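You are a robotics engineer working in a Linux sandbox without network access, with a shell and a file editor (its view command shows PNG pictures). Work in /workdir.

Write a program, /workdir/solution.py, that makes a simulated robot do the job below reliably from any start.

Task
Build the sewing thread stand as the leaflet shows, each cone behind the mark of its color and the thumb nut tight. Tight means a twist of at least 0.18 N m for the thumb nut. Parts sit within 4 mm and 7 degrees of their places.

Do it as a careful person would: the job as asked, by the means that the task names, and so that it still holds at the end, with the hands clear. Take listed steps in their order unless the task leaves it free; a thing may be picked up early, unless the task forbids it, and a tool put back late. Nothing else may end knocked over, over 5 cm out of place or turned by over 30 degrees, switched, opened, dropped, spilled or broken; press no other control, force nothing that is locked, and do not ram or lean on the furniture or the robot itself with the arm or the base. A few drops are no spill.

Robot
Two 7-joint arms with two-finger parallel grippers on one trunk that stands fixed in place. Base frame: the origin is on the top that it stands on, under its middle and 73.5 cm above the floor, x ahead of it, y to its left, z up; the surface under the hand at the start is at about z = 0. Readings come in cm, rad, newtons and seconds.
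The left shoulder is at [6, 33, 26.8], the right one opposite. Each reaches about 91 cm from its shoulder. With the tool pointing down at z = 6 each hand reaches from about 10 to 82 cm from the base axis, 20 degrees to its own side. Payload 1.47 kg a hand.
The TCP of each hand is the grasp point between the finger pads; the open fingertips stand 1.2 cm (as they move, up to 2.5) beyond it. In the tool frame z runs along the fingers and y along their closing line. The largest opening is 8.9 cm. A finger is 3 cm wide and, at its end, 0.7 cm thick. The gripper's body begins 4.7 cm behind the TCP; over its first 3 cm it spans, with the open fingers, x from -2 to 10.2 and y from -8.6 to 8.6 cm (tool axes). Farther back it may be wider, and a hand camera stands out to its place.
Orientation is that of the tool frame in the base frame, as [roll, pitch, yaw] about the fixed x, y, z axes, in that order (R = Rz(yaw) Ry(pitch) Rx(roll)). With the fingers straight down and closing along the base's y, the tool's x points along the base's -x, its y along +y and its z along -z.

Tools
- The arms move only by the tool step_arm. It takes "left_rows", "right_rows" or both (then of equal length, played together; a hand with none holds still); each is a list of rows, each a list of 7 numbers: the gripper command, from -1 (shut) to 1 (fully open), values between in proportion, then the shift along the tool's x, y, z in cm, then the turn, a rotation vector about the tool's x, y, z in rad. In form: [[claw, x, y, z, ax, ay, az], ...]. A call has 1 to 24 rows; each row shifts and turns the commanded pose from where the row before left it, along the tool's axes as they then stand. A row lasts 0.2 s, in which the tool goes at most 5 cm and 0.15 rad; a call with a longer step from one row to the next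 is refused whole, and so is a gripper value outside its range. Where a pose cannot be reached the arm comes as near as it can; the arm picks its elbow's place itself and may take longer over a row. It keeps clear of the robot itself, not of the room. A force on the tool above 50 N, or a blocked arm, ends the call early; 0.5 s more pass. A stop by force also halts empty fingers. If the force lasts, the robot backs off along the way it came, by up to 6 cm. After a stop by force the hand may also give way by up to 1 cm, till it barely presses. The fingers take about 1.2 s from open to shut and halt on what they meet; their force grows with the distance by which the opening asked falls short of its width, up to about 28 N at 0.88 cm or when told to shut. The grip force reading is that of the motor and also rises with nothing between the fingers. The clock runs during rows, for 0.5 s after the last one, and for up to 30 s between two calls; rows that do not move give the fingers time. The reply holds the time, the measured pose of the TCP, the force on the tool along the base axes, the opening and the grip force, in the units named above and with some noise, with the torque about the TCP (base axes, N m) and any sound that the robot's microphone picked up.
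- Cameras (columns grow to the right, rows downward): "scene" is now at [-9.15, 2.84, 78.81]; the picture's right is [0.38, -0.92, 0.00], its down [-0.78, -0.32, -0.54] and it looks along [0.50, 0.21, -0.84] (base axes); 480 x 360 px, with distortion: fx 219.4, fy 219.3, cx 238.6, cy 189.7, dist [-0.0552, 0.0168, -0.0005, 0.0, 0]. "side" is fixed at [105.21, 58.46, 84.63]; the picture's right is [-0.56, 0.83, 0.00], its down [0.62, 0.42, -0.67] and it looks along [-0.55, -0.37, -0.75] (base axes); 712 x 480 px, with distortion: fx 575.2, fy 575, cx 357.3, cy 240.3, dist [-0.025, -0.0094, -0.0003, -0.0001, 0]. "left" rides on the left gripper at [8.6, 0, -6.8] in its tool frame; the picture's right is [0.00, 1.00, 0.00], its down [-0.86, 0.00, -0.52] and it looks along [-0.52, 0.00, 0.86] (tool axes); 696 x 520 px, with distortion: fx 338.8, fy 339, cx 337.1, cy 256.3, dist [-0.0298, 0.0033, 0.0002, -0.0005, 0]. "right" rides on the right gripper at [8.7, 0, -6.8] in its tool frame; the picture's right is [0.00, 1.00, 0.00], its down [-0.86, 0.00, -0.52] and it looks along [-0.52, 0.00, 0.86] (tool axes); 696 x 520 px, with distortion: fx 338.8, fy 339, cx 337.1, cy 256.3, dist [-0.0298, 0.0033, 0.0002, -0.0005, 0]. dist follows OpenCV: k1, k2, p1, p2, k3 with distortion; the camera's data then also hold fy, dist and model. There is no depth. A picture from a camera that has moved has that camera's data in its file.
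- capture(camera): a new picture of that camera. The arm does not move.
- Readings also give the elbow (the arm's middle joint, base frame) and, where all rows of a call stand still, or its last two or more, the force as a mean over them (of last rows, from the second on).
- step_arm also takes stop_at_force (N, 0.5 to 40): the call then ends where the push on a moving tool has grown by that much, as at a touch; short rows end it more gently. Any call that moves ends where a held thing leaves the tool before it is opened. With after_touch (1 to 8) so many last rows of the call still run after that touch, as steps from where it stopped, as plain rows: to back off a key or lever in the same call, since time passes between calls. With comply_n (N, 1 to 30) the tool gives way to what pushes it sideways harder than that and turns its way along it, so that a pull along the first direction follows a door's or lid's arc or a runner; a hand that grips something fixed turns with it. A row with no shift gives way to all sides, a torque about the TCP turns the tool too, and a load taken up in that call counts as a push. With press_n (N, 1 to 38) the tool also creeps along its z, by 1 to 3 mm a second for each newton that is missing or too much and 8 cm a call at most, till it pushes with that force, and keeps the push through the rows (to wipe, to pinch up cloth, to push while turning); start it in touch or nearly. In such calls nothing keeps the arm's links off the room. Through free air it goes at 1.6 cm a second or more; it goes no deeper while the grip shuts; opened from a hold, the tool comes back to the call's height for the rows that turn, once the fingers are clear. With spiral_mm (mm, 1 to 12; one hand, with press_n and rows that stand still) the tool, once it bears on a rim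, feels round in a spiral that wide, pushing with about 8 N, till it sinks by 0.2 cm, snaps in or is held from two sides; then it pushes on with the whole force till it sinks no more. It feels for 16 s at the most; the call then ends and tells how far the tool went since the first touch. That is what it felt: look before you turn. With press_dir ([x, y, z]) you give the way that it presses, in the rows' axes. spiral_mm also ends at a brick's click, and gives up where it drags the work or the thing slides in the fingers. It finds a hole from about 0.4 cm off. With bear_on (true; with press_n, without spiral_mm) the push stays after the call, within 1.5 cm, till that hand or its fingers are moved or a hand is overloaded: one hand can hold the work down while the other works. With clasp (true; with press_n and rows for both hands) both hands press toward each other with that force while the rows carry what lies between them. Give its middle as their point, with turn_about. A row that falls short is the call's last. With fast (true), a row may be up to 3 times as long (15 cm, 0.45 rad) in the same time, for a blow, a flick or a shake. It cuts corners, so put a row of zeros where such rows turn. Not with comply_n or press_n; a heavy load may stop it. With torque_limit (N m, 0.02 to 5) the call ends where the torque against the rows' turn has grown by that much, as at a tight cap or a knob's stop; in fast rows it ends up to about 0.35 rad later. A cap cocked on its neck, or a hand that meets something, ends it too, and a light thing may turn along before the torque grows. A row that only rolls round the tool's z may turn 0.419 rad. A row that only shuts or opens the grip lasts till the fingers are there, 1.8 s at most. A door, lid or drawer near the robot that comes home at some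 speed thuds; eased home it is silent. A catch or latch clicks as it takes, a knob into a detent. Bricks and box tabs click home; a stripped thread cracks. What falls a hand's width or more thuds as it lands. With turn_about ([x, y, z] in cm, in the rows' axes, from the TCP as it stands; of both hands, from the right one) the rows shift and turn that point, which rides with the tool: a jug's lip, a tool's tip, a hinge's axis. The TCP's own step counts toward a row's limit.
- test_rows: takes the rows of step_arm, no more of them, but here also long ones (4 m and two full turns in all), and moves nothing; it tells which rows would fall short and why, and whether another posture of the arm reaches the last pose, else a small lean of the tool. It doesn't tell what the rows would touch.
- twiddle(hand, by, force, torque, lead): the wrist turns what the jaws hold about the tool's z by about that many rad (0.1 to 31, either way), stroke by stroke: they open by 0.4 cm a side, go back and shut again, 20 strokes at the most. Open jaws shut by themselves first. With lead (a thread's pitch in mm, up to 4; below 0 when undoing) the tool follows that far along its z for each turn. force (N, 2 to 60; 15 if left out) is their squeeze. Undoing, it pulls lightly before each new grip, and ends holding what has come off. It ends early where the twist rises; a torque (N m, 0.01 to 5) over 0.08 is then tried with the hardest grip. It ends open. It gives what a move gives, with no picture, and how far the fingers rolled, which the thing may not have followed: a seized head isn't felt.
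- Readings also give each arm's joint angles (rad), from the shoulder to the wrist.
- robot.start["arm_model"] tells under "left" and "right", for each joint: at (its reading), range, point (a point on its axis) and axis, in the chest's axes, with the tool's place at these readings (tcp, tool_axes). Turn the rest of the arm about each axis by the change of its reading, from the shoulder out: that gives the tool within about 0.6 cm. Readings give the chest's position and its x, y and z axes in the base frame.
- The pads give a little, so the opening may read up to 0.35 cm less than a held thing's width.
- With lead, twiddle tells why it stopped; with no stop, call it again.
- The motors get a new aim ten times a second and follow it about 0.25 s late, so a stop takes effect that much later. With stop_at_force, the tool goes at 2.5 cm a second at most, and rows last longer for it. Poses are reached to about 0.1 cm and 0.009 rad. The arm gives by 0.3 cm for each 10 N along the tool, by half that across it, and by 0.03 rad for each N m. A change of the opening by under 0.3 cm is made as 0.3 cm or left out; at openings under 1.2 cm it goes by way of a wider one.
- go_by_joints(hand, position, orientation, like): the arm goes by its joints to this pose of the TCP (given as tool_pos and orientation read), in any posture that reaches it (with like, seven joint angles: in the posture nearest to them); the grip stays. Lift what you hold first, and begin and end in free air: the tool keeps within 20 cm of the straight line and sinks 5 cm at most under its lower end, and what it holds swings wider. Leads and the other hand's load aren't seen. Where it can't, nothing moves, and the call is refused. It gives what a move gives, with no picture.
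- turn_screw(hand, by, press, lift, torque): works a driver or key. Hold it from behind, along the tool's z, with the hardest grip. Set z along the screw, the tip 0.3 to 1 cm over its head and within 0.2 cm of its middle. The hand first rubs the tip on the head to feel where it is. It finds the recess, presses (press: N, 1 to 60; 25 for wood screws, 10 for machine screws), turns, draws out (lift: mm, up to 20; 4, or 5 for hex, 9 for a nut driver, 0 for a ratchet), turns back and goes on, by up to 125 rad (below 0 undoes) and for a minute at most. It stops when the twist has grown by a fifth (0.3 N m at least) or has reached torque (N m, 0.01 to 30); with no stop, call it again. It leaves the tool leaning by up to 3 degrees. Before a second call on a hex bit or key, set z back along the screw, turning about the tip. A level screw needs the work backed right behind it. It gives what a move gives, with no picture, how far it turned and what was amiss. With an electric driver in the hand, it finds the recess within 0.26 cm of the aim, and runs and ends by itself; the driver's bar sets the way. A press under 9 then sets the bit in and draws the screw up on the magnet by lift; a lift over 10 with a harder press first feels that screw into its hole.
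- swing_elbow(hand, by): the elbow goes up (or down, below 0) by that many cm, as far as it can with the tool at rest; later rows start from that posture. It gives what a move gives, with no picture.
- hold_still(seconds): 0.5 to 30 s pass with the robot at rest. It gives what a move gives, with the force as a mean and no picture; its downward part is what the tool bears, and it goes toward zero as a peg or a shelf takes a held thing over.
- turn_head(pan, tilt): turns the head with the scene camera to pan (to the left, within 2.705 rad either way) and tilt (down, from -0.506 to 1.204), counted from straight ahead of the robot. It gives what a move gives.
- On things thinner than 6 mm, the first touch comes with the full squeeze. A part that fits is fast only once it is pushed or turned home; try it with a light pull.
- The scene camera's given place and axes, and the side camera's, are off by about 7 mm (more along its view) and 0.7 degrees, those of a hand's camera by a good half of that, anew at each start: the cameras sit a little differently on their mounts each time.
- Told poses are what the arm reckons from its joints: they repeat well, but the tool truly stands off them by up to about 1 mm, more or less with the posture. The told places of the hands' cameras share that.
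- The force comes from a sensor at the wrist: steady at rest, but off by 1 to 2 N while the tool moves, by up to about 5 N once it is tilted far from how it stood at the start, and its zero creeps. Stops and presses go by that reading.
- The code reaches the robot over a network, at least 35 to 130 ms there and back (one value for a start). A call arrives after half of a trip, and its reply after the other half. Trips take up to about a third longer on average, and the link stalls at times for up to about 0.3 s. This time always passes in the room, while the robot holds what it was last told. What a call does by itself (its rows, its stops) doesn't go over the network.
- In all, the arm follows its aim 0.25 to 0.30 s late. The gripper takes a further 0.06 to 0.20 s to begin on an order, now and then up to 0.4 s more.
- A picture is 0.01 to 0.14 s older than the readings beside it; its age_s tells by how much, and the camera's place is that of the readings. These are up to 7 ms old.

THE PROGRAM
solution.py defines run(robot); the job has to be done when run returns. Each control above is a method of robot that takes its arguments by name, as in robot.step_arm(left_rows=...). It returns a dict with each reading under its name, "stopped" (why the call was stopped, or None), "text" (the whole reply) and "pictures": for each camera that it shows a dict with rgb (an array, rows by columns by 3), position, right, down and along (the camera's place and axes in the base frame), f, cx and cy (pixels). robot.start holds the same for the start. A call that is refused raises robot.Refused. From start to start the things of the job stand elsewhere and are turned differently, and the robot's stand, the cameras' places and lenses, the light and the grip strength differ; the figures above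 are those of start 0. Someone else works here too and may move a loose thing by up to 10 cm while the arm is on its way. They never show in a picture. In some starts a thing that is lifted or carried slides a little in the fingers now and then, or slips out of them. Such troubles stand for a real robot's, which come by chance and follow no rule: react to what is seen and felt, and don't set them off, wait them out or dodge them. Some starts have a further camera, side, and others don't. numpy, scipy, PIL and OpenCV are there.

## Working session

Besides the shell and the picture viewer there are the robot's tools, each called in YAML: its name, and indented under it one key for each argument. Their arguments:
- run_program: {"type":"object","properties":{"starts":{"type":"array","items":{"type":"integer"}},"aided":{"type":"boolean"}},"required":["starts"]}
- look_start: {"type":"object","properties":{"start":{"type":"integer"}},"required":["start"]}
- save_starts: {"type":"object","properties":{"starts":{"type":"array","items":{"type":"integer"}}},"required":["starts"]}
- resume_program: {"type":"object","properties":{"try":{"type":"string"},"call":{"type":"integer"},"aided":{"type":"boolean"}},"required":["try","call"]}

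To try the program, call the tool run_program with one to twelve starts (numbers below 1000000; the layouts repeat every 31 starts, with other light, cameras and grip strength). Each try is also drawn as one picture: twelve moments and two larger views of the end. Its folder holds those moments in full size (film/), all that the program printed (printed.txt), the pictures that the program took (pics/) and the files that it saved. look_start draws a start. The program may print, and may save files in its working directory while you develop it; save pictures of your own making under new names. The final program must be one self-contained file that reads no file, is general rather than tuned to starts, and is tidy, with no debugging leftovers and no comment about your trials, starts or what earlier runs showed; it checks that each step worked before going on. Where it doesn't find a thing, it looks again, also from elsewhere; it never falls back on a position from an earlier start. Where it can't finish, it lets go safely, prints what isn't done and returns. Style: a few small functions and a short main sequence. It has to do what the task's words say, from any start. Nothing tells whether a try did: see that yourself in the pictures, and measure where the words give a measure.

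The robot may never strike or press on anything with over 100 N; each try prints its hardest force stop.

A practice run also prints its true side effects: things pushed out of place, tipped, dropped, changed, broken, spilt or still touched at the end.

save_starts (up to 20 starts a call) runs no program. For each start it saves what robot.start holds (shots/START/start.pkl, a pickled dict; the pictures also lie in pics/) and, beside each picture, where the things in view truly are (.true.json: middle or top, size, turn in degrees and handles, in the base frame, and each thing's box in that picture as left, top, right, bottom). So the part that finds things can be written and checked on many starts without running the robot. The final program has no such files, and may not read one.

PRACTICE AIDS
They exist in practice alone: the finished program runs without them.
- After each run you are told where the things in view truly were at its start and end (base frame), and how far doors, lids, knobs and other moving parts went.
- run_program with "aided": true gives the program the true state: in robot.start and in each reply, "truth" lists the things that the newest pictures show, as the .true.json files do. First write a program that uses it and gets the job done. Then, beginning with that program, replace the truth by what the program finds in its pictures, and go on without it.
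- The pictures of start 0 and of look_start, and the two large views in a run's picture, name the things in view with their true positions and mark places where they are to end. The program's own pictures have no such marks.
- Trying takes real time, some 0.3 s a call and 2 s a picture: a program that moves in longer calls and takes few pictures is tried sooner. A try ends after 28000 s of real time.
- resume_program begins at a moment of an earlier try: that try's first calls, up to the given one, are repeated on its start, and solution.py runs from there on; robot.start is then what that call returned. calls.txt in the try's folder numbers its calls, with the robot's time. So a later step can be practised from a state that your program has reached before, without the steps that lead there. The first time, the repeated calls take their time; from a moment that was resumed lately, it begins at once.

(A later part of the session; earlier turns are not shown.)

```bash
cd /workdir && cat src/a_geometry.py src/b_kit.py
```

```text
"""Builds the sewing thread stand.

The left arm does the work. Its hand camera finds every part by matching the
part's outline to the edges in the pictures. Lengths are in cm, poses are 4x4
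matrices, and a part's own frame lies at the middle of its underside.
"""
from copy import copy
from dataclasses import dataclass
from functools import lru_cache
from itertools import permutations, product
from typing import Callable, NamedTuple

import cv2
import numpy as np
from numpy.linalg import inv, norm
from scipy.ndimage import map_coordinates
from scipy.optimize import least_squares
from scipy.spatial.transform import Rotation


class Setback(Exception):
    """A step did not work out and may be tried again."""


class Lost(Setback):
    """A thing is not where it was thought to be."""


# ------------------------------------------------------------------- poses

def frame(step):
    """The pose for [x, y, z, rotation vector], or a stack of poses for a stack of steps."""
    step = np.asarray(step, float)
    pose = np.zeros(step.shape[:-1] + (4, 4))
    pose[..., :3, :3] = Rotation.from_rotvec(step[..., 3:]).as_matrix()
    pose[..., :3, 3] = step[..., :3]
    pose[..., 3, 3] = 1
    return pose


def step_of(pose):
    return np.r_[pose[:3, 3], Rotation.from_matrix(pose[:3, :3]).as_rotvec()]


def shift(x=0.0, y=0.0, z=0.0):
    return frame([x, y, z, 0, 0, 0])


def turn(x=0.0, y=0.0, z=0.0):
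    """A turn by a rotation vector given in degrees."""
    return frame(np.radians([0, 0, 0, x, y, z]))


def apply(pose, points):
    return points @ np.swapaxes(pose[..., :3, :3], -1, -2) + pose[..., None, :3, 3]


def tilt_between(a, b):
    """The angle in degrees between the z axes of two poses."""
    return np.degrees(np.arccos(np.clip(a[:3, 2] @ b[:3, 2], -1, 1)))


def upright(pose, like):
    """A slightly leaning pose, with its z axis set along that of `like`."""
    return pose @ frame([0, 0, 0, *np.cross([0, 0, 1], like[:3, 2] @ pose[:3, :3])])


def hand_turn(heading, lean):
    """Fingers down, camera on the side `heading`, fingertips leaning to that side."""
    return turn(z=heading) @ turn(y=-lean) @ turn(x=180)


# ------------------------------------------------------------------ shapes

@dataclass
class Solid:
    """An upright box or tapered rod. `drawn` names its visible edges: top, bottom, sides."""
    low: np.ndarray
    high: np.ndarray
    radii: tuple
    drawn: str

    def distance(self, points):
        """How far the points lie outside (below 0: inside)."""
        offset = points - (self.low + self.high) / 2
        beyond = np.abs(offset) - (self.high - self.low) / 2
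        if self.radii:
            radius = np.interp(points[..., 2], [self.low[2], self.high[2]], self.radii)
            beyond = np.stack([norm(offset[..., :2], axis=-1) - radius, beyond[..., 2]], -1)
        return norm(beyond.clip(0), axis=-1) + beyond.max(-1).clip(None, 0)

    def hides(self, points, eye, margin):
        """Which points this solid, grown by `margin`, hides from an eye in its housing."""
        ray = eye - points + 1e-9
        ray *= 1 - 3.5 / norm(ray, axis=1, keepdims=True)
        ends = (np.array([[self.low - margin], [self.high + margin]]) - points) / ray
        enter, leave = ends.min(0).max(1).clip(0), ends.max(0).min(1).clip(None, 1)
        if not self.radii:
            return enter < leave
        along = np.linspace(enter, leave, 9)[..., None]
        return (enter < leave) & (self.distance(points + along * ray).min(0) < margin)

    def outline(self, height, spacing, most=16):
        """Points round the solid at a share of its height, and the directions there."""
        centre, half = (self.low + self.high) / 2, (self.high - self.low) / 2
        centre[2] = np.interp(height, [0, 1], [self.low[2], self.high[2]])
        if self.radii:
            radius = np.interp(height, [0, 1], self.radii)
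            angles = 2 * np.pi * spread(np.clip(6.3 * radius / spacing, 12, 2 * most))
            x, y = np.cos(angles), np.sin(angles)
            return centre + radius * np.c_[x, y, 0 * x], np.c_[-y, x, 0 * x]
        points, ways = [], []
        for way, side in product(np.eye(3)[:2], (-1, 1)):
            shares = 2 * spread(np.clip(2 * half @ way / spacing, 2, most)) - 1
            points += [centre + half * (t * way + side * way[[1, 0, 2]]) for t in shares]
            ways += [way] * len(shares)
        return np.array(points), np.array(ways)

    def edges(self, spacing):
        """Rows of point, direction, radius, taper and side; side is 0 but on a rod's flanks."""
        rows = []
        for height, letter in enumerate("bt"):
            if letter in self.drawn:
                rows += [[*p, *way, 0, 0, 0] for p, way in zip(*self.outline(height, spacing))]
        length = self.high[2] - self.low[2]
        for share in spread(np.clip(length / spacing, 2, 12)) if "s" in self.drawn else []:
            z = self.low[2] + share * length
            if self.radii:
                x, y = (self.low + self.high)[:2] / 2
                radius, taper = np.interp(share, [0, 1], self.radii), np.diff(self.radii)[0] / length
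                rows += [[x, y, z, 0, 0, 1, radius, taper, side] for side in (-1, 1)]
            else:
                corners = product(*zip(self.low[:2], self.high[:2]))
                rows += [[x, y, z, 0, 0, 1, 0, 0, 0] for x, y in corners]
        return rows


def spread(count):
    return (np.arange(int(count)) + 0.5) / int(count)


def box(length, width, z0, z1, drawn="", x=0.0, y=0.0):
    return Solid(np.array([x - length / 2, y - width / 2, z0]),
                 np.array([x + length / 2, y + width / 2, z1]), (), drawn)


def rod(r0, r1, z0, z1, drawn="", x=0.0, y=0.0):
    r = max(r0, r1)
    return Solid(np.array([x - r, y - r, z0]), np.array([x + r, y + r, z1]), (r0, r1), drawn)


def hole(radius, z, x=0.0, y=0.0):
    return rod(radius, radius, z, z, "t", x, y)


class Shape:
    """Solids that make up one thing; those with no height are lines on its faces."""

    def __init__(self, *solids, spacing=0.35):
        self.solids = [s for s in solids if s.high[2] > s.low[2]]
        self.rows = np.array([row for s in solids for row in s.edges(spacing)])
        self.bounds = Solid(np.min([s.low for s in solids], 0), np.max([s.high for s in solids], 0), (), "")
        self.height = self.bounds.high[2]
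        self.skin = np.vstack([s.outline(height, 0.9)[0] for s in self.solids for height in
                               np.linspace(0, 1, 2 + int(s.high[2] - s.low[2]))])

    def distance(self, points):
        return np.min([s.distance(points) for s in self.solids], 0)

    def hides(self, points, eye, margin):
        hidden = self.bounds.hides(points, eye, margin + 0.2)
        if hidden.any():
            hidden[hidden] = np.any([s.hides(points[hidden], eye, margin) for s in self.solids], 0)
        return hidden

    def edges(self, eye, which=slice(None)):
        """Edge points and directions as seen from `eye` (one place or a stack of them)."""
        rows = self.rows[which]
        radius, taper, side = rows[:, 6:].T
        sight = eye[..., None, :] - rows[:, :3]
        level = np.hypot(sight[..., 0], sight[..., 1]) + 1e-9
        cos = ((radius + taper * sight[..., 2]) / level).clip(-1, 1)
        sin = side * np.sqrt(1 - cos ** 2)
        x, y = sight[..., 0] / level, sight[..., 1] / level
        outward = np.stack([x * cos - y * sin, y * cos + x * sin, 0 * x], -1)
        return rows[:, :3] + radius[:, None] * outward, rows[:, 3:6] + taper[:, None] * outward


# ----------------------------------------------------------------- the kit

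BOARD_TOP = 0.9
BOSSES = (-8.5, 0.0, 8.5)
SOCKET_Y, MARK_Y = -6.0, 2.65
PLATE_TOP, BOSS_TOP, SOCKET_TOP = 1.4, 2.8, 3.6
SADDLE_FLOOR = 13.5

FOOT = Shape(
    box(25.0, 11.2, 0, 1.2, "t", y=-2.13), box(24.4, 10.6, 1.2, PLATE_TOP, y=-2.13),
    box(2.66, 2.15, PLATE_TOP, 3.57, "t", y=SOCKET_Y), box(1.67, 1.19, 3.57, 3.57, "t", y=SOCKET_Y),
    *[rod(1.22, 1.22, PLATE_TOP, 2.67, "t", x) for x in BOSSES],
    *[hole(0.45, 2.67, x) for x in BOSSES],
    *[box(2.43, 0.83, PLATE_TOP, PLATE_TOP, "t", x, MARK_Y) for x in BOSSES])
MAST = Shape(
    box(1.58, 1.08, 0, 12.95, "bs"),
    box(2.35, 2.86, 12.95, SADDLE_FLOOR, "b"),
    box(2.35, 2.36, SADDLE_FLOOR, SADDLE_FLOOR, "t"),
    *[box(2.35, 0.25, SADDLE_FLOOR, 13.9, "t", y=y) for y in (-1.305, 1.305)],
    rod(0.39, 0.39, SADDLE_FLOOR, 15.4, "ts"))
SPINDLE = Shape(rod(0.4, 0.4, 0, 7.92, "bts"))
HOLDER = Shape(
    rod(2.21, 2.21, 0, 0.4, "bt"), rod(1.255, 1.255, 0.4, 1.8, "s"),
    rod(1.255, 0.96, 1.8, 3.2, "ts"), hole(0.49, 3.2), hole(0.49, 0))
CONE = Shape(
    rod(2.18, 2.18, 0, 0.5, "b"), rod(2.2, 1.71, 0.5, 6.49, "ts"), rod(1.7, 1.16, 6.49, 6.84),
    rod(1.155, 1.155, 6.84, 7.24, "bt"), hole(0.89, 7.24))
GUIDE = Shape(
    box(21.0, 2.2, 0, 0.8, "t"), hole(0.45, 0.8),
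    *[hole(0.27, 0.8, x) for x in (-9.0, -3.5, 3.5, 9.0)])
NUT = Shape(
    rod(1.03, 1.03, 0, 0.45, "b"), rod(1.39, 1.39, 0.45, 1.5, "bs"), rod(1.39, 1.354, 1.5, 1.6, "t"),
    hole(0.48, 1.6), hole(0.48, 0), spacing=0.25)
BOARD = Shape(
    box(76.0, 23.5, -3.0, BOARD_TOP, "t"),
    box(2.7, 2.2, BOARD_TOP, 3.1, "t", 17.0, -7.5),
    *[rod(1.14, 1.14, BOARD_TOP, 1.85, "t", x, 3.0) for x in (-16.0, -20.5, -25.0)],
    *[box(1.0, 3.6, BOARD_TOP, 2.1, "", x, 7.5) for x in (18.5, 30.5)])
LEAFLET = Shape(box(42.0, 30.0, -8.0, 0, y=15.0), box(42.0, 9.5, 0, 0, "t", y=4.75),
                box(15.1, 6.8, 0, 0, "t", 10.05, 4.6))
LEAFLET_SLOPE = 60.4
TABLE = Shape(box(200.0, 200.0, -5.0, 0, "t"))
PILLAR = Shape(rod(6.4, 6.4, 0, 2.0, "t"), rod(5.2, 5.2, 2.0, 16.0), rod(6.5, 6.5, 16.0, 33.0))


class Grip(NamedTuple):
    """A way to hold a part."""
    width: float          # between the fingers
    tips: float           # height of the fingertips over the part's underside
    leans: tuple          # of the hand against the part's axis, the best first
    tilts: tuple = ()     # of the part, at which it can be set down from this grip
    bite: float = None    # for a part on its side: how far the fingertips reach past its axis
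    along: float = 0      # how far from that axis it is gripped
    base: np.ndarray = np.eye(4)    # the frame in which all this is meant


class Kind(NamedTuple):
    """How a kind of part is handled."""
    turns: list           # after which it looks the same
    depth: float          # how far it sinks into or over what takes it
    play: float           # it is home when it stops less than this over its place
    grips: list           # for a standing part first, then for a fallen one


def flipped(shape):
    return shift(z=shape.height) @ turn(x=180)


def by_its_ends(shape, tips, *offsets):
    base = shift(z=shape.height / 2) @ turn(x=90)
    return [Grip(shape.height, tips, (0,), (0,), along=along, base=base) for along in offsets]


ROUND, TWO_WAYS = [turn(z=angle) for angle in range(0, 360, 15)], [np.eye(4), turn(z=180)]
SIDEWAYS, FLAT = (80, 70, 90, 60, 105, -85), (90, -90)
KINDS = {
    "mast": Kind(TWO_WAYS, 2.2, 0.4, [
        Grip(2.9, 11.9, (0, 15, 30, -15)),
        *[grip for tips in (8.0, 9.6, 5.5, 2.0) for grip in (
            Grip(1.1, tips, SIDEWAYS, FLAT, 0.7), Grip(1.6, tips, SIDEWAYS, FLAT, 0.5, base=turn(z=90)))]]),
    "spindle": Kind(ROUND + [flipped(SPINDLE) @ heading for heading in ROUND], 1.4, 0.4, [
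        Grip(0.8, 5.0, (15, 25, 5, 35, 45, -15)),
        *[Grip(0.8, tips, SIDEWAYS, FLAT, 0.1) for tips in (4.0, 5.6, 2.6)],
        *by_its_ends(SPINDLE, -0.12, 0, 1.3, -1.3)]),
    "holder": Kind(ROUND, 6.6, 0.4, [
        Grip(2.45, 0.7, (25, 35, 15, 45, 55, 0, -15), (0,)), Grip(2.45, 1.1, (25, 45, 0, -20), (0,)),
        Grip(2.45, 0.7, (90, 100, -90), (35, -35, 114, -114), 0.4),
        Grip(4.4, -0.4, (60, 80, 100, -60, -90), (35, -35, 114, -114), 1.0),
        Grip(4.4, 2.2, (20, 0, 40), (50, -50), base=flipped(HOLDER))]),
    "cone": Kind(ROUND, 6.1, 0.4, [
        Grip(3.8, 3.2, (20, 30, 10, 0, 40, -15, 50), (0,)), Grip(3.7, 4.2, (20, 0, 40), (0,)),
        *[Grip(width, tips, SIDEWAYS, (0, *FLAT), bite) for width, tips, bite in (
            (3.9, 2.8, 1.4), (3.7, 4.2, 0.7), (4.1, 0.8, 0.7))],
        *by_its_ends(CONE, -0.7, 0), Grip(4.2, 4.5, (45, 20), FLAT, base=flipped(CONE))]),
    "guide": Kind(TWO_WAYS, 2.0, 0.26, [
        Grip(2.2, -0.3, (10, 0, 20, -10), along=3.2),
        *[Grip(2.2, 0.25, (0, 8, -8), (0,), along=along) for along in (3.2, 5.5, -3.2, 8.5, -7.0)]]),
    "nut": Kind(ROUND, 0.5, 0.26, [
        Grip(2.75, 0.4, (0, 10, -10, 20, -20, 30, 45), (0,)),
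        Grip(2.75, 0.1, (60, 75, -55, -75, 90), (25, -25, *FLAT), 1.0),
        Grip(2.75, 0.3, (45, -45, 25), FLAT, base=flipped(NUT))])}


@lru_cache
def hand_shape(gap):
    """The gripper with its camera, in the tool frame."""
    half, tip = gap / 2, fingertip(gap)
    fingers = [solid for side in (-1, 1) for solid in (
        box(3.0, 0.75, tip - 1.9, tip, y=side * (half + 0.375)),
        box(3.0, 1.4, tip - 4.4, tip - 1.9, y=side * (half + 0.7)),
        box(2.6, 2.8, -4.7, tip - 4.4, y=side * (half + 1.4)))]
    knuckles = box(1.8, min(17.2, 10.6 + gap), -9.0, -2.8 - 0.25 * gap)
    return Shape(*fingers, knuckles, box(5.8, 10.0, -8.0, -4.7), box(7.5, 10.0, -15.0, -8.0),
                 box(2.6, 3.4, -11.6, -8.0, x=-4.5), box(5.0, 1.2, -12.5, -8.0, x=6.0),
                 box(3.4, 2.8, -9.8, -6.2, x=9.5))


def fingertip(gap):
    """How far the fingertips stand beyond the TCP."""
    return np.sqrt(5.47 ** 2 - (gap / 2 - 0.95) ** 2) - 3.0


@dataclass(eq=False)
class Thing:
    name: str
    shape: Shape
    pose: np.ndarray
    colour: str = ""
```

```bash
cd /workdir && cat src/c_vision.py src/d_search.py
```

```text
# ------------------------------------------------------------------ vision

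DIRECTIONS = 8
RANDOM = np.random.default_rng(0)


class View:
    """A picture from a hand camera, with its edges and the hand as it stood."""

    def __init__(self, picture, tool, mount, gap):
        self.lens = np.array([[picture["f"], 0, picture["cx"]],
                              [0, picture["fy"], picture["cy"]], [0, 0, 1]])
        rgb = cv2.undistort(picture["rgb"].astype(np.float32), self.lens, np.array(picture["dist"]))
        self.rgb = cv2.GaussianBlur(rgb, (0, 0), 0.7)
        self.tool, self.mount = tool, mount
        self.hand = Thing("hand", hand_shape(round(gap, 1)), tool)
        self.find_edges()

    def find_edges(self):
        dx, dy = (cv2.Sobel(self.rgb, cv2.CV_32F, *order) / 8 for order in ((1, 0), (0, 1)))
        self.contrast = np.hypot(dx, dy).max(-1)
        self.faint = max(1.5, 2.5 * np.median(self.contrast))
        self.across = np.arctan2(2 * (dx * dy).sum(-1), (dx * dx - dy * dy).sum(-1))
        self.use_edges(cv2.Canny((16 * dx).astype(np.int16), (16 * dy).astype(np.int16),
                                 16 * self.faint, 32 * self.faint, L2gradient=True) > 0)

    def use_edges(self, edge):
        """For each direction, the distance of every pixel from an edge that runs that way."""
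        self.edge = edge
        self.edge_distance = np.array([
            cv2.distanceTransform(
                (~edge | (np.cos(self.across - 2 * np.pi * k / DIRECTIONS) < 0.75)).astype(np.uint8),
                cv2.DIST_L2, 3) for k in range(DIRECTIONS)])
        self.edge_distance[:, [0, -1]] = self.edge_distance[:, :, [0, -1]] = 99

    def covered_by(self, things):
        """Which pixels the things cover."""
        mask = np.zeros(self.edge.shape, np.uint8)
        for thing in things:
            for solid in thing.shape.solids:
                rims = np.vstack([solid.outline(height, 0.3)[0] for height in (0, 1)])
                if apply(inv(self.camera) @ thing.pose, rims)[:, 2].min() > 2:
                    cv2.fillConvexPoly(mask, cv2.convexHull(self.project(thing.pose, rims).astype(np.int32)), 1)
        return cv2.dilate(mask, np.ones((7, 7))) > 0

    def unexplained(self, parts, bare_views):
        """This view without the edges of known parts and those that the bare bench has, too."""
        edge = self.edge & ~self.covered_by([self.hand, *parts])
        for bare in sorted(bare_views, key=lambda view: norm(view.camera - self.camera))[:1]:
            old, new = ((view.lens @ (inv(view.camera) @ shift(z=BOARD_TOP))[:3, [0, 1, 3]]) for view in (bare, self))
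            before = cv2.warpPerspective(bare.contrast, new @ inv(old), edge.shape[::-1])
            edge &= self.contrast > 1.5 * cv2.dilate(before, np.ones((5, 5)))
        view = copy(self)
        view.use_edges(edge)
        return view

    @property
    def camera(self):
        return self.tool @ self.mount

    def eye(self, pose):
        """Where the camera is in the frame of `pose`."""
        return ((self.camera[:3, 3] - pose[..., :3, 3])[..., None, :] @ pose[..., :3, :3])[..., 0, :]

    def project(self, pose, points):
        seen = apply(inv(self.camera) @ pose, points) @ self.lens.T
        return seen[..., :2] / seen[..., 2:].clip(0.1)

    def trace(self, shape, pose, which):
        """Pixels of a shape's edge points, and the unit normals there."""
        points, ways = shape.edges(self.eye(pose), which)
        pixels = self.project(pose, points)
        along = self.project(pose, points + 0.01 * ways) - pixels + 1e-12
        return pixels, along[..., ::-1] * [1, -1] / norm(along, axis=-1, keepdims=True)

    def shows(self, pose, points, others):
        """Which points lie in the picture and behind neither the hand nor other things."""
        pixels = self.project(pose, points)
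        free = ((pixels > 6) & (pixels < np.array(self.rgb.shape[1::-1]) - 6)).all(-1)
        for other in [self.hand, *others]:
            free &= ~other.shape.hides(apply(inv(other.pose) @ pose, points), self.eye(other.pose), 0.06)
        return free

    def visible_edges(self, shape, pose, others=()):
        points, _ = shape.edges(self.eye(pose))
        free = self.shows(pose, points, others) & ~shape.hides(points, self.eye(pose), -0.03)
        return np.flatnonzero(free & (apply(pose, points)[:, 2] > -0.3))

    def closeness(self, shape, poses, which, tolerance):
        """For each pose and edge point: 1 on a matching edge, 0 beyond `tolerance` pixels."""
        pixels, normals = self.trace(shape, poses, which)
        way = np.rint(np.arctan2(normals[..., 1], normals[..., 0]) * DIRECTIONS / np.pi)
        column, row = np.moveaxis(np.rint(pixels).clip(0, np.array(self.rgb.shape[1::-1]) - 1), -1, 0)
        distance = self.edge_distance[way.astype(int) % DIRECTIONS, row.astype(int), column.astype(int)]
        return (1 - distance / tolerance).clip(0)

    def sample(self, pixels):
        where = np.moveaxis(pixels, -1, 0)[::-1]
        return np.stack([map_coordinates(self.rgb[..., k], where, order=1, mode="nearest")
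                         for k in range(3)], -1)

    def snap(self, shape, pose, which, reach):
        """The edge that each edge point meets within `reach` pixels: place, normal, found or not."""
        pixels, normals = self.trace(shape, pose, which)
        steps = np.arange(-reach - 1.5, reach + 1.6, 0.25)
        line = self.sample(pixels[:, None] + steps[:, None] * normals[:, None])
        slope, steps = norm(line[:, 4:] - line[:, :-4], axis=-1) / np.sqrt(3), steps[2:-2]
        peak = (slope[:, 4:-4] >= slope[:, 2:-6]) & (slope[:, 4:-4] >= slope[:, 6:-2])
        merit = peak * np.sqrt(slope[:, 4:-4]) * np.exp(-0.7 * (steps[4:-4] / reach) ** 2)
        best = merit.argmax(1) + 4
        top = slope[np.arange(len(best)), best]
        weight = (slope - 0.7 * top[:, None]).clip(1e-9) * (np.abs(steps - steps[best, None]) < 1.1)
        offset = weight @ steps / weight.sum(1)
        return pixels + offset[:, None] * normals, normals, peak.any(1) & (top > self.faint)


def misses(view, shape, poses, which, targets, normals):
    """By how many pixels the edge points miss the edges that they were snapped to."""
    points, _ = shape.edges(view.eye(poses), which)
    return ((view.project(poses, points) - targets) * normals).sum(-1)


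def snap_all(shape, pose, views, others, reach):
    """For each view: its edge points that meet an edge, with those edges."""
    matches = []
    for view in views:
        which = view.visible_edges(shape, pose, others)
        targets, normals, found = view.snap(shape, pose, which, reach)
        matches.append((which[found], targets[found], normals[found]))
    return matches


def support(shape, pose, views, others=()):
    """The share of a shape's visible outline that the pictures show."""
    hits = [view.closeness(shape, pose, view.visible_edges(shape, pose, others), 1.5) > 0
            for view in views]
    return sum(map(np.sum, hits)) / max(sum(map(len, hits)), 0.2 * len(views) * len(shape.rows))


def is_in_sight(shape, pose, views, others):
    """Whether enough of a shape is in view to tell if it is there."""
    return np.mean([len(view.visible_edges(shape, pose, others)) for view in views]) > 0.2 * len(shape.rows)


def locate(shape, views, guess, slack, others=(), pivot=None):
    """The pose near `guess` that fits the pictures best.

    `slack` is how far it is likely off, as a step in the frame `pivot`, or in its own.
    """
    pivot = guess if pivot is None else pivot
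    slack = np.array(slack, float)

    def pose_at(steps):
        return pivot @ frame(steps * slack) @ inv(pivot) @ guess

    step = np.zeros(6)
    for scale, tolerance in ((1.0, 7), (0.5, 4.5), (0.25, 3), (0.12, 2.5)):
        steps = step + np.r_[np.zeros((1, 6)), scale * RANDOM.normal(size=(400, 6))]
        poses = pose_at(steps)
        near = np.hstack([view.closeness(shape, poses, thin(view.visible_edges(shape, poses[0], others)),
                                         tolerance) for view in views])
        step = steps[np.argmax(near.sum(1) / (near.shape[1] + 1) - 0.004 * (steps ** 2).sum(1))]
    for reach in (3.0, 2.0, 1.5, 1.5):
        matches = snap_all(shape, pose_at(step), views, others, reach)
        for _ in range(3):
            poses = pose_at(step + 0.01 * np.r_[np.zeros((1, 6)), np.eye(6)])
            off = np.hstack([misses(view, shape, poses, *match) for view, match in zip(views, matches)])
            slopes = (off[1:] - off[0]) / 0.01
            weighted = slopes * 0.5 / (1 + (3 * off[0] / reach) ** 2)
            step = step - np.linalg.solve(weighted @ slopes.T + np.eye(6), weighted @ off[0] + step)
    return pose_at(step)


def thin(which, most=70):
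    return which[(spread(most) * len(which)).astype(int)] if len(which) > most else which


# ---------------------------------------------------------- finding things

def standing(heights=(0, BOARD_TOP), yaws=(0,)):
    return [shift(z=z) @ turn(z=yaw) for z in heights for yaw in yaws]


def resting(shape, tilt):
    """A tilted shape that rests on the level of its frame, its middle over the origin."""
    pose = tilt @ shift(z=-shape.height / 2)
    return shift(z=-apply(pose, shape.skin)[:, 2].min()) @ pose


def tumbled(shape, yaw_step, tilts, rolls=(np.eye(4),)):
    """How a shape may come to lie on the table, the board or the foot."""
    lies = [resting(shape, turn(y=tilt) @ roll) for tilt in tilts for roll in rolls]
    levels = standing((0, BOARD_TOP, BOARD_TOP + PLATE_TOP), range(0, 360, yaw_step))
    return [level @ lie for level in levels for lie in lies]


class Search(NamedTuple):
    """How a kind of thing is looked for."""
    shape: Shape
    rests: list          # how it may stand
    pitch: float         # of the grid of places
    slack: tuple         # how far a place on that grid may be off
    least: float         # support that a match needs
    fallen: list = ()    # how it may lie
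    sway: tuple = ()     # by how much it may be turned from that
    left_end: int = 44   # of the grid


ASKEW = [shift(z=0.7) @ turn(z=yaw) @ turn(x=19) for yaw in range(0, 360, 45)]
SEARCHES = {
    "leaflet": Search(LEAFLET, [shift(z=0.5) @ turn(z=yaw) @ turn(x=LEAFLET_SLOPE) for yaw in range(132, 229, 4)],
                      1.5, (1, 1, 0.5, 0.02, 0.04, 0.04), 0.55, left_end=16),
    "board": Search(BOARD, standing([0], range(0, 360, 3)), 2.0, (1.2, 1.2, 0.1, 0.002, 0.002, 0.03), 0.35),
    "foot": Search(FOOT, standing([BOARD_TOP], range(0, 360, 6)), 1.2, (0.7, 0.7, 0.5, 0.02, 0.02, 0.06), 0.55),
    "cone": Search(CONE, standing() + ASKEW, 0.7, (0.4, 0.4, 0.3, 0.1, 0.1, 0), 0.62,
                   tumbled(CONE, 12, (0, 20, 45, 65, 80, 95, 110, 130, 180)), (0.12, 0.12, 0)),
    "guide": Search(GUIDE, standing([2.1], range(0, 180, 5)), 0.9, (0.6, 0.4, 0.4, 0.03, 0.02, 0.05), 0.55,
                    tumbled(GUIDE, 6, (0, 6, 13, 22, 32, 43), [turn(x=x) for x in (0, 40, -40, 90)]),
                    (0.3, 0.06, 0.05)),
    "mast": Search(MAST, standing([BOARD_TOP], range(0, 180, 15)), 0.6, (0.3, 0.3, 0.2, 0.02, 0.02, 0.1), 0.45,
                   tumbled(MAST, 6, (60, 70, 79, 87, 95, 103, 112), [turn(z=z) for z in (0, 90)]),
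                   (0.06, 0.06, 0.25)),
    "holder": Search(HOLDER, standing() + ASKEW, 0.6, (0.4, 0.4, 0.4, 0.15, 0.15, 0), 0.58,
                     tumbled(HOLDER, 18, (0, 20, 42, 66, 90, 114, 140, 180)), (0.18, 0.18, 0)),
    "nut": Search(NUT, standing(), 0.5, (0.3, 0.3, 0.3, 0.06, 0.06, 0), 0.62,
                  tumbled(NUT, 24, (0, 30, 60, 90, 120, 150, 180)), (0.22, 0.22, 0)),
    "spindle": Search(SPINDLE, standing([BOARD_TOP]), 0.35, (0.2, 0.2, 0.1, 0.02, 0.02, 0), 0.42,
                      tumbled(SPINDLE, 8, (45, 60, 71, 81, 90)), (0.07, 0.07, 0))}


def middle(thing):
    return (thing.pose @ shift(z=thing.shape.height / 2))[:3, 3]


def is_taken(points, things):
    """Which points lie within one of the things; the board's cups and blocks hold parts."""
    inside = [other.shape.distance(apply(inv(other.pose), np.atleast_2d(points))) < 0.1
              for other in things if other.name != "board"]
    return np.any(inside + [np.zeros(len(np.atleast_2d(points)), bool)], 0)


def grid(search):
    return np.array([(x, y, 0) for x in np.arange(-2, 98, search.pitch)
                     for y in np.arange(-14, search.left_end, search.pitch)])


def sweep(search, views, spots, rests, apart=2.0):
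    """Of all ways to rest on all spots the likeliest poses, `apart` from each other, the best first."""
    poses = (frame(np.c_[spots, 0 * spots])[:, None] @ np.array(rests)).reshape(-1, 4, 4)
    shape, eye, fallen = search.shape, np.array([3.0, 3.0, 30.0]), rests is search.fallen
    usual = np.flatnonzero(fallen | ~shape.hides(shape.edges(eye)[0], eye, -0.03))
    for count, keep in ((17, 20000), (60, 4000)):
        scores = np.hstack([
            [view.closeness(shape, chunk, thin(usual, count), 1.5 + 6 * search.pitch).mean(1) for view in views]
            for chunk in np.array_split(poses, len(poses) // 2000 + 1)])
        poses = poses[np.argsort(-np.sort(scores, 0)[-3 - 2 * fallen:].sum(0))[:keep]]
    best = []
    while len(poses) and len(best) < 30:
        best.append(poses[0])
        poses = poses[norm((poses - poses[0])[:, :3], axis=1) @ [0, 0, 2 * fallen, 1] > apart]
    return best


def standing_poses(search, views, known):
    """Where a thing seems to stand as it usually does, the likeliest place first."""
    spots = grid(search)
    poses = sweep(search, views, spots[~is_taken(spots + [0, 0, 1.5], known)], search.rests)
    return [pose for pose in poses if not is_taken(middle(Thing("", search.shape, pose)), known)]


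def busy_spots(search, views):
    """The spots round which most edges gather."""
    spots, heat = grid(search), 0
    for view in views:
        density = cv2.GaussianBlur(view.edge.astype(np.float32), (0, 0), 9)
        heat += np.sqrt(map_coordinates(density, view.project(shift(z=2.0), spots).T[::-1], order=0))
    return spots[np.argsort(-heat)[:500000 // len(search.fallen)]]


def fit_to(views, name, guess, known, fallen=False):
    """The thing near a guess that the views show best, and their support; 0 if it cannot be there."""
    search = SEARCHES[name]
    slack = (*[0.6 * search.pitch] * 3, *search.sway) if fallen else search.slack
    pivot = guess @ shift(z=fallen * search.shape.height / 2)
    thing = Thing(name, search.shape, locate(search.shape, views, guess, slack, known, pivot))
    skin = apply(thing.pose, thing.shape.skin)
    sunk = -min([0] + [other.shape.solids[0].distance(apply(inv(other.pose), skin)).min()
                       for other in known if name in KINDS and other.name not in KINDS])
    doubled = any(norm(middle(other) - middle(thing)) < 1.8 for other in known if other.name == name)
    quality = 0 if sunk > 0.45 or doubled else support(thing.shape, thing.pose, views, known)
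    thing.pose = shift(z=sunk) @ thing.pose
    return thing, quality


def pick(fits, count, least):
    """Of fits (thing, quality), up to `count` good ones at different places, the best first."""
    found = []
    for thing, quality in sorted(fits, key=lambda fit: -fit[1]):
        if len(found) < count and quality > least and all(norm(middle(other) - middle(thing)) > 1.8 for other in found):
            found.append(thing)
    return found


def find(name, count, views, known):
    """Up to `count` things of one name that stand as usual, apart from those already known."""
    guesses = standing_poses(SEARCHES[name], views, known)[:2 * count + 3]
    return pick([fit_to(views, name, pose, known) for pose in guesses], count, SEARCHES[name].least)


def fit_fallen(name, views, news, guesses, known):
    """Fits of a part that may lie in any way; matches in `news`, the unexplained edges, count twice."""
    fits = [fit_to(views, name, pose, known, fallen=True) for pose in guesses]
    return [(thing, (quality + 2 * support(thing.shape, thing.pose, news, known)) / 3)
            for thing, quality in fits if quality > 0 and not is_taken(middle(thing), known)]


def calibrate(views, poses):
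    """The camera's true mount and the foot's pose, from the foot's pose as each view shows it."""
    def unpack(x):
        return views[0].mount @ frame(x[:6]), poses[0] @ frame(x[6:])

    def errors(x):
        mount, foot = unpack(x)
        as_seen = views[0].mount @ inv(mount)
        return np.hstack([0.5 * x[:3], 30 * x[3:6]] + [
            misses(view, FOOT, view.tool @ as_seen @ inv(view.tool) @ foot, *match)
            for view, match in zip(views, matches)])

    matches = [snap_all(FOOT, pose, [view], (), 1.5)[0] for view, pose in zip(views, poses)]
    rough = least_squares(errors, np.zeros(12)).x
    return unpack(least_squares(errors, rough, loss="cauchy", f_scale=0.4).x)


HUES = {"red": 3.0, "yellow": 48.0, "blue": 222.0}


def name_colours(samples):
    """A different colour name for each set of RGB samples."""
    def mismatch(rgb, colour):
        hue = cv2.cvtColor(np.median(rgb, 0).astype(np.float32)[None, None], cv2.COLOR_RGB2HSV)[0, 0, 0]
        return abs((hue - HUES[colour] + 180) % 360 - 180)

    return min(permutations(HUES, len(samples)), key=lambda names: sum(map(mismatch, samples, names)))


def colours_at(views, pose, points, others=()):
    return np.vstack([view.sample(view.project(pose, points)[view.shows(pose, points, others)]) for view in views])
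```

```bash
cd /workdir && cat src/e_arm.py src/f_plan.py src/g_bench.py
```

```text
# ----------------------------------------------------------------- the arms

FULL_GAP = 8.9


class Arm:
    """One arm: its readings, its kinematics and its moves."""

    def __init__(self, robot, side):
        self.robot, self.side, self.state = robot, side, robot.start
        model = robot.start["arm_model"][side]
        chest = pose_from(robot.start["chest position"], robot.start["chest axes"])
        self.points = apply(chest, np.array(model["point"]))
        self.axes = model["axis"] / norm(model["axis"], axis=1, keepdims=True) @ chest[:3, :3].T
        self.model_joints, self.model_tool = np.array(model["at"]), chest @ pose_from(model["tcp"], model["tool_axes"])
        self.limits = np.array(model["range"]) + [0.06, -0.06]
        camera = robot.start["pictures"][side]
        self.mount = inv(self.pose) @ pose_from(camera["position"], [camera[k] for k in ("right", "down", "along")])
        self.opening, self.held, self.in_hand = FULL_GAP, None, None

    @property
    def pose(self):
        axes = Rotation.from_euler("xyz", self.state[self.side + "_orientation"]).as_matrix()
        return pose_from(self.state[self.side + "_tool_pos"], axes.T)

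    @property
    def gap(self):
        return self.state[self.side + "_finger_gap"]

    @property
    def joints(self):
        return np.array(self.state[self.side + "_joint angles"])

    def forward(self, joints):
        """The tool's pose, and a point and the axis of each joint."""
        turns = Rotation.from_rotvec(self.axes * (joints - self.model_joints)[:, None]).as_matrix()
        moved, offset, points, axes = np.eye(3), np.zeros(3), [], []
        for point, axis, rotation in zip(self.points, self.axes, turns):
            points.append(moved @ point + offset)
            axes.append(moved @ axis)
            offset, moved = offset + moved @ (point - rotation @ point), moved @ rotation
        return pose_from(offset, moved.T) @ self.model_tool, np.array(points), np.array(axes)

    def elbow_up(self, pose):
        """A rough posture for a pose."""
        wrist = pose[:3, 3] - 18 * pose[:3, 2] - self.points[0]
        reach = np.clip(norm(wrist[:2]), 20, 70)
        joints = np.array([np.arctan2(wrist[1], wrist[0]) * self.axes[0, 2],
                           (reach - 45) / 28, 0, 3.4 - reach / 32, 0, 1.2, 0])
        tool, _, axes = self.forward(joints)
        joints[6] = np.arctan2(*(pose[:3, 0] @ tool[:3, [1, 0]])) * np.sign(axes[6] @ tool[:3, 2])
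        return joints

    def solve(self, pose, near=None):
        """Joint angles for a pose, near the given ones or else with the elbow up; None if there are none."""
        joints, ease = self.elbow_up(pose) if near is None else near, np.array([1, 1, 0.15, 1, 1, 1, 1])
        for _ in range(25):
            tool, points, axes = self.forward(joints)
            error = np.r_[(pose - tool)[:3, 3] / 30, step_of(pose @ inv(tool))[3:]]
            if np.abs(error).max() < 5e-4:
                return joints
            slopes = np.r_[np.cross(axes, tool[:3, 3] - points).T / 30, axes.T] * ease
            change = ease * (slopes.T @ np.linalg.solve(slopes @ slopes.T + 1e-4 * np.eye(6), error))
            joints = np.clip(joints + change / max(1, 2 * np.abs(change).max()), *self.limits.T)
        return None

    def links(self, joints):
        """Points along the arm from the elbow to the hand."""
        tool, points, _ = self.forward(joints)
        knots = [points[3], points[4], *apply(tool, np.array([[0, 0, -25], [0, 0, -17]]))]
        return np.vstack([np.linspace(a, b, n) for a, b, n in zip(knots, knots[1:], (10, 3, 3))])

    def order(self, control, **arguments):
        """Call a control and take in its readings; tells why the call was stopped, if it was."""
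        try:
            self.state = getattr(self.robot, control)(**arguments)
        except self.robot.Refused as refusal:
            raise Setback(f"the {self.side} arm refused a move: {refusal}") from None
        if self.held:
            self.held.pose = self.pose @ self.in_hand
            if self.gap < 0.4:
                name, self.held = self.held.name, None
                raise Lost(f"the {name} slipped out")
        return self.state["stopped"]

    def hold(self, thing, in_hand):
        self.held, self.in_hand = thing, in_hand
        thing.pose = self.pose @ in_hand

    def swing(self, pose, joints):
        """Go by the joints, through free air."""
        angles = Rotation.from_matrix(pose[:3, :3]).as_euler("xyz")
        if self.order("go_by_joints", hand=self.side, position=pose[:3, 3].tolist(),
                      orientation=angles.tolist(), like=joints.tolist()):
            raise Setback(f"the {self.side} arm was stopped on its way")

    def follow(self, poses, force=None):
        """Go through the poses, one to a row; tells why it stopped early, if it did."""
        rows = [[self.claw(), *step_of(inv(a) @ b).tolist()] for a, b in zip([self.pose, *poses], poses)]
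        guard = {"stop_at_force": force} if force else {}
        for first in range(0, len(rows), 24):
            if self.order("step_arm", **{self.side + "_rows": rows[first:first + 24]}, **guard):
                return self.state["stopped"]
        return None

    def slide(self, pose, pace=2.0, force=None):
        """Go in a straight line, `pace` cm a row."""
        return self.follow(line(self.pose, pose, pace)[1:], force)

    def carry(self, start, end):
        """Take the tool gently along the way that it has when the joints go from `start` to `end`."""
        way = [self.forward(joints)[0] for joints in np.linspace(start, end, 11)]
        count = max(len(line(a, b, 0.25, 0.01)) for a, b in zip(way, way[1:])) + 1
        if self.follow([self.forward(joints)[0] for joints in np.linspace(start, end, count + 1)[1:]]):
            raise Setback(f"the {self.side} arm was stopped on its way")
        sag = self.forward(end)[1][3, 2] - self.forward(self.joints)[1][3, 2]
        if sag > 5:
            self.order("swing_elbow", hand=self.side, by=float(sag))

    def claw(self):
        return float(2 * self.opening / FULL_GAP - 1)

    def grip(self, opening):
        self.opening = min(opening, FULL_GAP)
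        self.order("step_arm", **{self.side + "_rows": [[self.claw(), 0, 0, 0, 0, 0, 0]]})

    def look(self):
        self.order("hold_still", seconds=0.5)
        return View(self.robot.capture(camera=self.side)["pictures"][self.side], self.pose, self.mount, self.gap)


def pose_from(position, axes):
    pose = np.eye(4)
    u, _, v = np.linalg.svd(np.transpose(axes))
    pose[:3, :3], pose[:3, 3] = u @ v, position
    return pose


def line(start, end, spacing, angle=0.08):
    """Poses in a straight line from `start` to `end`, at most `spacing` and `angle` apart."""
    step = step_of(inv(start) @ end)
    count = int(max(norm(step[:3]) / spacing, norm(step[3:]) / angle)) + 1
    return list(start @ frame(np.linspace(0, 1, count + 1)[:, None] * step))


# ----------------------------------------------------------------- planning

def crowding(points, margins, obstacles):
    """Near 0 in free space; infinite where a point is nearer to a thing than its margin."""
    total, margins = 0.0, np.broadcast_to(margins, len(points))
    for thing in obstacles:
        local = apply(inv(thing.pose), points)
        near = thing.shape.bounds.distance(local) < 4 * margins
        room = np.min(thing.shape.distance(local[near]) / margins[near], initial=4.0)
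        if room < 1:
            return np.inf
        total += room ** -2 - 1 / 16
    return total


def swept(poses, skin):
    return np.vstack([apply(pose, skin) for pose in poses])


def hand_crowding(poses, gap, obstacles):
    skin = hand_shape(round(min(gap, FULL_GAP), 1)).skin
    margins = np.interp(skin[:, 2], [-8, -1.5], [0.8, 0.2])
    return crowding(swept(poses, skin), np.tile(margins, len(poses)), obstacles)


def strain(arm, pose, obstacles):
    """How awkward a pose is for the arm; infinite if it is out of reach or blocked."""
    joints = arm.solve(pose)
    if joints is None:
        return np.inf
    to_limit = np.abs(arm.limits - joints[:, None]).min(1)
    awkward = np.exp(-4 * to_limit).sum() + np.exp(-6 * abs(joints[5])) + np.exp(4 * (0.45 - joints[3]))
    return awkward + abs(joints[2]) + 0.3 * crowding(arm.links(joints), 6.0, obstacles)


def grasp_pose(grip, lean):
    """The tool's pose in the part's frame."""
    cos, sin = np.cos(np.radians(lean)), np.sin(np.radians(abs(lean)))
    past_axis = 1.1 * min(abs(lean) / 45, 1) * cos + 0.4 * sin if grip.bite is None else grip.bite - 1.5 * abs(cos)
    tips = shift(np.sign(lean) * past_axis - grip.along, 0, grip.tips + 1.5 * sin)
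    return grip.base @ tips @ hand_turn(0, lean) @ shift(z=-fingertip(grip.width))


def backed_off(pose):
    return shift(z=3.5) @ pose @ shift(z=-6.5)


def hovering(pose, depth, side):
    """Above and beside a place, so that the camera sees it past the held part."""
    across = pose[:3, 1]
    ahead = np.cross([0, 0, 1], across)
    return shift(*(3.5 * side * across - 4.0 * ahead + [0, 0, depth + 2.0])) @ pose


def best_of(arm, options, gap, obstacles):
    """Of options (result, the tool's way), the one with most room and ease, and its cost.

    A little chance among equals lets a second try differ from the first.
    """
    costs = [hand_crowding([pose for leg in zip(way, way[1:]) for pose in line(*leg, 2.5)], gap, obstacles)
             if np.isfinite(hand_crowding(way[-1:], gap, obstacles)) else np.inf for _, way in options]
    costs = np.array(costs) + RANDOM.uniform(0, 0.15, len(costs))
    best = None, np.inf
    for k in np.argsort(costs):
        cost = costs[k]
        for pose in options[k][1][::-1]:
            cost += strain(arm, pose, obstacles) / len(options[k][1]) if cost < best[1] else 0
        if cost < best[1]:
            best = options[k][0], cost
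    return best


class Goal(NamedTuple):
    """Where a part is to go."""
    places: Callable    # gives for a grip the poses that will do
    depth: float        # how far it goes straight down to them


class Plan(NamedTuple):
    """How a part is taken."""
    grip: Grip
    opening: float
    heading: np.ndarray    # a turn after which the part looks the same
    grasp: np.ndarray      # the tool's pose in the part's frame after that turn


def plan_take(arm, thing, grasp, opening, obstacles):
    """The turn of the part's frame with which to apply a grasp, and its cost."""
    options = []
    for heading in KINDS[thing.name].turns:
        tool = thing.pose @ heading @ grasp
        if tool[2, 2] < -0.3:
            options.append((heading, [backed_off(tool), tool, shift(z=3.0) @ tool, tool]))
    return best_of(arm, options, opening, obstacles)


def plan_put(arm, thing, grip, grasp, goal, obstacles):
    """The place for a part with the tool's pose to look at it from, and the cost."""
    options = []
    for place, side in product(goal.places(grip), (1, -1)):
        tool = place @ grasp
        hover, over = hovering(tool, goal.depth, side), shift(z=goal.depth + 1.0) @ tool
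        if tool[2, 2] < 0.3 and np.isfinite(
                crowding(swept(line(hover, over, 2.0) @ inv(grasp), thing.shape.skin), 0.5, obstacles)):
            options.append(((place, hover), [hover, over, tool, backed_off(tool), tool]))
    return best_of(arm, options, grip.width + 1.4, obstacles)


def plan_carry(arm, thing, goal, obstacles):
    """A plan with which the arm can both take the thing and bring it to the goal, or None."""
    best, least, rank = None, np.inf, 0
    others = [other for other in obstacles if other is not thing]
    for spare, grip in product((2.0, 0.9), KINDS[thing.name].grips):
        for lean in grip.leans if goal.places(grip) else ():
            if least < 0.25 * rank + 0.6:
                return best
            grasp = grasp_pose(grip, lean)
            heading, cost = plan_take(arm, thing, grasp, grip.width + spare, others)
            if cost < least:
                cost += 0.25 * rank + plan_put(arm, thing, grip, grasp, goal, others)[1]
            if cost < least:
                best, least = Plan(grip, grip.width + spare, heading, grasp), cost
            rank += 1
    return best


def carried_skin(arm):
    """Points on the hand and what it holds, in the tool frame."""
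    load = [apply(arm.in_hand, arm.held.shape.skin)] if arm.held else []
    return np.vstack([hand_shape(round(arm.gap, 1)).skin[::2], *load])


def way_is_clear(arm, start, end, margin, obstacles):
    """Whether hand, load and arm pass everything when the joints go from `start` to `end`."""
    skin = carried_skin(arm)
    return all(np.isfinite(crowding(apply(arm.forward(joints)[0], skin), margin, obstacles)
                           + crowding(arm.links(joints), 5.5, obstacles))
               for joints in np.linspace(start, end, 4 + int(25 * np.abs(end - start).max()))[1:])


def plan_route(arm, goal, obstacles):
    """Stops (pose, joints) that lead from where the tool is up, over everything and down to `goal`."""
    def over(pose, joints, height):
        rise = max(0, height - apply(pose, carried_skin(arm))[:, 2].min())
        outward = (pose[:3, 3] - arm.points[0])[:2]
        to_mid_reach = outward / norm(outward) * np.sign(45 - norm(outward))
        for high in (shift(*pull * to_mid_reach, rise) @ pose for pull in (0, 6, 12, 18)):
            high_joints = arm.solve(high, joints)
            if high_joints is not None and way_is_clear(arm, joints, high_joints, 0.35, obstacles):
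                return high, high_joints
        return None

    usual, last = arm.solve(arm.pose), (goal, arm.solve(goal))
    here = arm.pose, usual if arm.held and usual is not None and abs(usual - arm.joints)[6] < 2 else arm.joints
    for height in (5, 8, 11, 14, 20, 27, 33)[0 if arm.held else 4:] if last[1] is not None else ():
        first, second = over(*here, height), over(*last, height)
        if first and second and way_is_clear(arm, first[1], second[1], 1.7 if height < 14 else 1.2, obstacles):
            return [here, first, second, last]
    raise Setback("no clear way for the arm")


def travel(arm, stops):
    def is_far(pose):
        return norm(step_of(inv(arm.pose) @ pose) * [1, 1, 1, 20, 20, 20]) > 1.0

    for (_, start), (pose, joints) in zip(stops, stops[1:]):
        if arm.held and is_far(pose):
            arm.carry(start, joints)
        if is_far(pose):
            arm.swing(pose, joints)


# ---------------------------------------------------------------- the bench

# The camera's places for a survey: x, y, z, and the hand's heading and lean.
SURVEY = [(50, 17, 40, 90, 18), (28, 20, 39, 80, 15), (22, 15, 38, 0, 18), (26, 17, 37, -80, 20),
          (50, 18, 36, -90, 35), (72, 17, 37, -70, 25), (76, 12, 37, 0, 24), (73, 19, 37, 60, 20),
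          (50, 15, 37, 0, 25)]
# The hand's headings and leans for close views.
ANGLES = [(100, -5), (-10, 50), (-100, -5), (0, -5), (70, 45), (-70, 45), (150, 25), (-150, 25)]
COUNTS = {"cone": 3, "guide": 1, "mast": 1, "holder": 3, "nut": 1, "spindle": 3}


class Bench:
    """What is known of the things on the bench."""

    def __init__(self, robot):
        self.arm, self.other_arm = Arm(robot, "left"), Arm(robot, "right")
        bases = [self.arm.points[0], self.other_arm.points[0], np.zeros(3)]
        self.fixed = [Thing("table", TABLE, np.eye(4))] + [Thing("pillar", PILLAR, shift(*p[:2])) for p in bases]
        self.leaflet = self.board = self.foot = None
        self.loose, self.fitted, self.steps = [], {}, []
        self.bare_views = []                  # of the first survey, with the parts blanked out
        self.grip = self.taken_from = None    # of the part that was taken last

    @property
    def parts(self):
        return [*self.fitted.values(), *self.loose]

    @property
    def things(self):
        return self.fixed + [thing for thing in (self.leaflet, self.board, self.foot) if thing] + self.parts

    def around(self, thing):
        return [other for other in self.things if other is not thing]

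    def missing(self, name):
        return COUNTS[name] - sum(part.name == name for part in self.parts)

    def move_foot(self, pose):
        for thing in self.fitted.values():
            thing.pose = pose @ inv(self.foot.pose) @ thing.pose
        self.foot.pose = pose


def park(arm):
    """Lift an idle arm and draw it back to its own side."""
    high = shift(z=max(0, 40 - arm.pose[2, 3])) @ arm.pose
    aside = high.copy()
    aside[:3, 3] = 30, arm.points[0, 1], 42
    for pose in (high, aside):
        if arm.slide(pose, pace=4.0):
            raise Setback(f"the {arm.side} arm could not be parked")


def views_from(bench, poses, most=None):
    """Views from those of the tool's poses that the arm can get to."""
    views = []
    for pose in poses:
        try:
            stops = plan_route(bench.arm, pose, bench.around(bench.arm.held))
        except Setback:
            continue
        travel(bench.arm, stops)
        views.append(bench.arm.look())
        if len(views) == most:
            break
    if not views:
        raise Setback("no place to look from")
    return views


def views_round(bench, point, distance, most):
    """Views of a point from several sides."""
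    back = shift(*-(bench.arm.mount @ shift(z=distance))[:3, 3] - [0, 0, 2])
    return views_from(bench, [shift(*point) @ hand_turn(*angles) @ back for angles in ANGLES], most)


def views_of_foot(bench, distance, most):
    return views_round(bench, (bench.foot.pose @ shift(0, -1.5, PLATE_TOP))[:3, 3], distance, most)


def overview(bench, scatter):
    """Views of the whole bench, from places up to `scatter` cm off the usual ones."""
    places = SURVEY + scatter * RANDOM.uniform(-1, 1, (len(SURVEY), 5)) * [1, 1, 0.3, 5, 1.5]
    return views_from(bench, [shift(x, y, z) @ hand_turn(heading, lean) @ shift(*-bench.arm.mount[:3, 3])
                              for x, y, z, heading, lean in places])


def first_sight_of_foot(views):
    """The foot's pose from single views, which need not yet agree."""
    for view in views:
        for foot in find("foot", 1, [view], []):
            if len(view.visible_edges(FOOT, foot.pose)) > 0.7 * len(FOOT.rows):
                return foot.pose
    raise Setback("the foot was not found")


def calibrate_on_foot(bench, views, guess):
    """Correct the camera's mount so that all views agree on the foot."""
    sights = [(view, locate(FOOT, [view], guess, (0.7, 0.7, 0.7, 0.02, 0.02, 0.02))) for view in views
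              if len(view.visible_edges(FOOT, guess)) > 0.5 * len(FOOT.rows)]
    sights = [(view, pose) for view, pose in sights if support(FOOT, pose, [view]) > 0.55]
    if len(sights) < 3:
        raise Setback("the foot was seen too seldom")
    mount, pose = calibrate(*zip(*sights))
    for view in views:
        view.mount = mount
    if np.mean([support(FOOT, pose, [view]) > 0.5 for view, _ in sights]) < 0.7:
        raise Setback("the views of the foot do not agree")
    bench.arm.mount, bench.foot = mount, Thing("foot", FOOT, pose)


def follow_foot(bench, views):
    """Correct the foot's pose, if it is still about where it was."""
    others = bench.around(bench.foot)
    pose = locate(FOOT, views, bench.foot.pose, (0.25, 0.25, 0.04, 0.002, 0.002, 0.015), others)
    found = support(FOOT, pose, views, others) > 0.5
    if found:
        bench.move_foot(pose)
    return found


def find_furniture(bench, views):
    """The leaflet and the parts board."""
    for name in ("leaflet", "board"):
        found = find(name, 1, views, [])
        if not found and not getattr(bench, name):
            raise Setback(f"the {name} was not found")
        setattr(bench, name, found[0] if found else getattr(bench, name))


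def colour_cones(bench, views):
    thread = np.vstack([rod(1.5, 1.3, 2.0, 5.0).outline(height, 0.4)[0] for height in (0, 0.5, 1)])
    samples = {cone: colours_at(views, cone.pose, thread, bench.around(cone))
               for cone in bench.parts if cone.name == "cone" and cone is not bench.arm.held}
    seen = {cone: rgb for cone, rgb in samples.items() if len(rgb)}
    for cone, colour in zip(seen, name_colours(list(seen.values()))):
        cone.colour = colour


def hunt(bench, name, views):
    """Look for a part that has fallen or been moved, and check likely places from close by."""
    def unexplained(some_views):
        return [view.unexplained(bench.parts, bench.bare_views) for view in some_views]

    search, known, news = SEARCHES[name], bench.things, unexplained(views)
    guesses = standing_poses(search, views, known)[:3] + sweep(search, news, busy_spots(search, news), search.fallen)[:12]
    for hint in pick(fit_fallen(name, views, news, guesses, known), 3, 0.15):
        close = views_round(bench, middle(hint), 25, 3)
        news, spots = unexplained(close), grid(search)
        guesses = sweep(search, news, spots[norm((spots - middle(hint))[:, :2], axis=1) < 3], search.fallen, 0.7)
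        found = pick(fit_fallen(name, close, news, [hint.pose, *guesses[:16]], known), 1, 0.45)
        if found:
            return found
    return []


def get_ready(bench):
    """Calibrate the camera on the foot and list what is on the bench; gives the marks' colours."""
    park(bench.other_arm)
    bench.arm.grip(FULL_GAP)
    views = overview(bench, 2 if bench.foot else 0)
    bench.loose = []
    calibrate_on_foot(bench, views, first_sight_of_foot(views))
    find_furniture(bench, views)
    for name, count in COUNTS.items():
        bench.loose += find(name, count, views, bench.things)
    colour_cones(bench, views)
    more = views + views_of_foot(bench, 21, 6)
    calibrate_on_foot(bench, more, bench.foot.pose)
    for thing in bench.loose:
        thing.pose = locate(thing.shape, more, thing.pose, np.divide(SEARCHES[thing.name].slack, 2), bench.around(thing))
    for view in views:
        view.contrast[view.covered_by(bench.loose)] = 0
    bench.bare_views = views
    spots = [np.array([[x + dx, MARK_Y, PLATE_TOP] for dx in (-0.7, 0, 0.7)]) for x in BOSSES]
    return name_colours([colours_at(more, bench.foot.pose, points) for points in spots])
```

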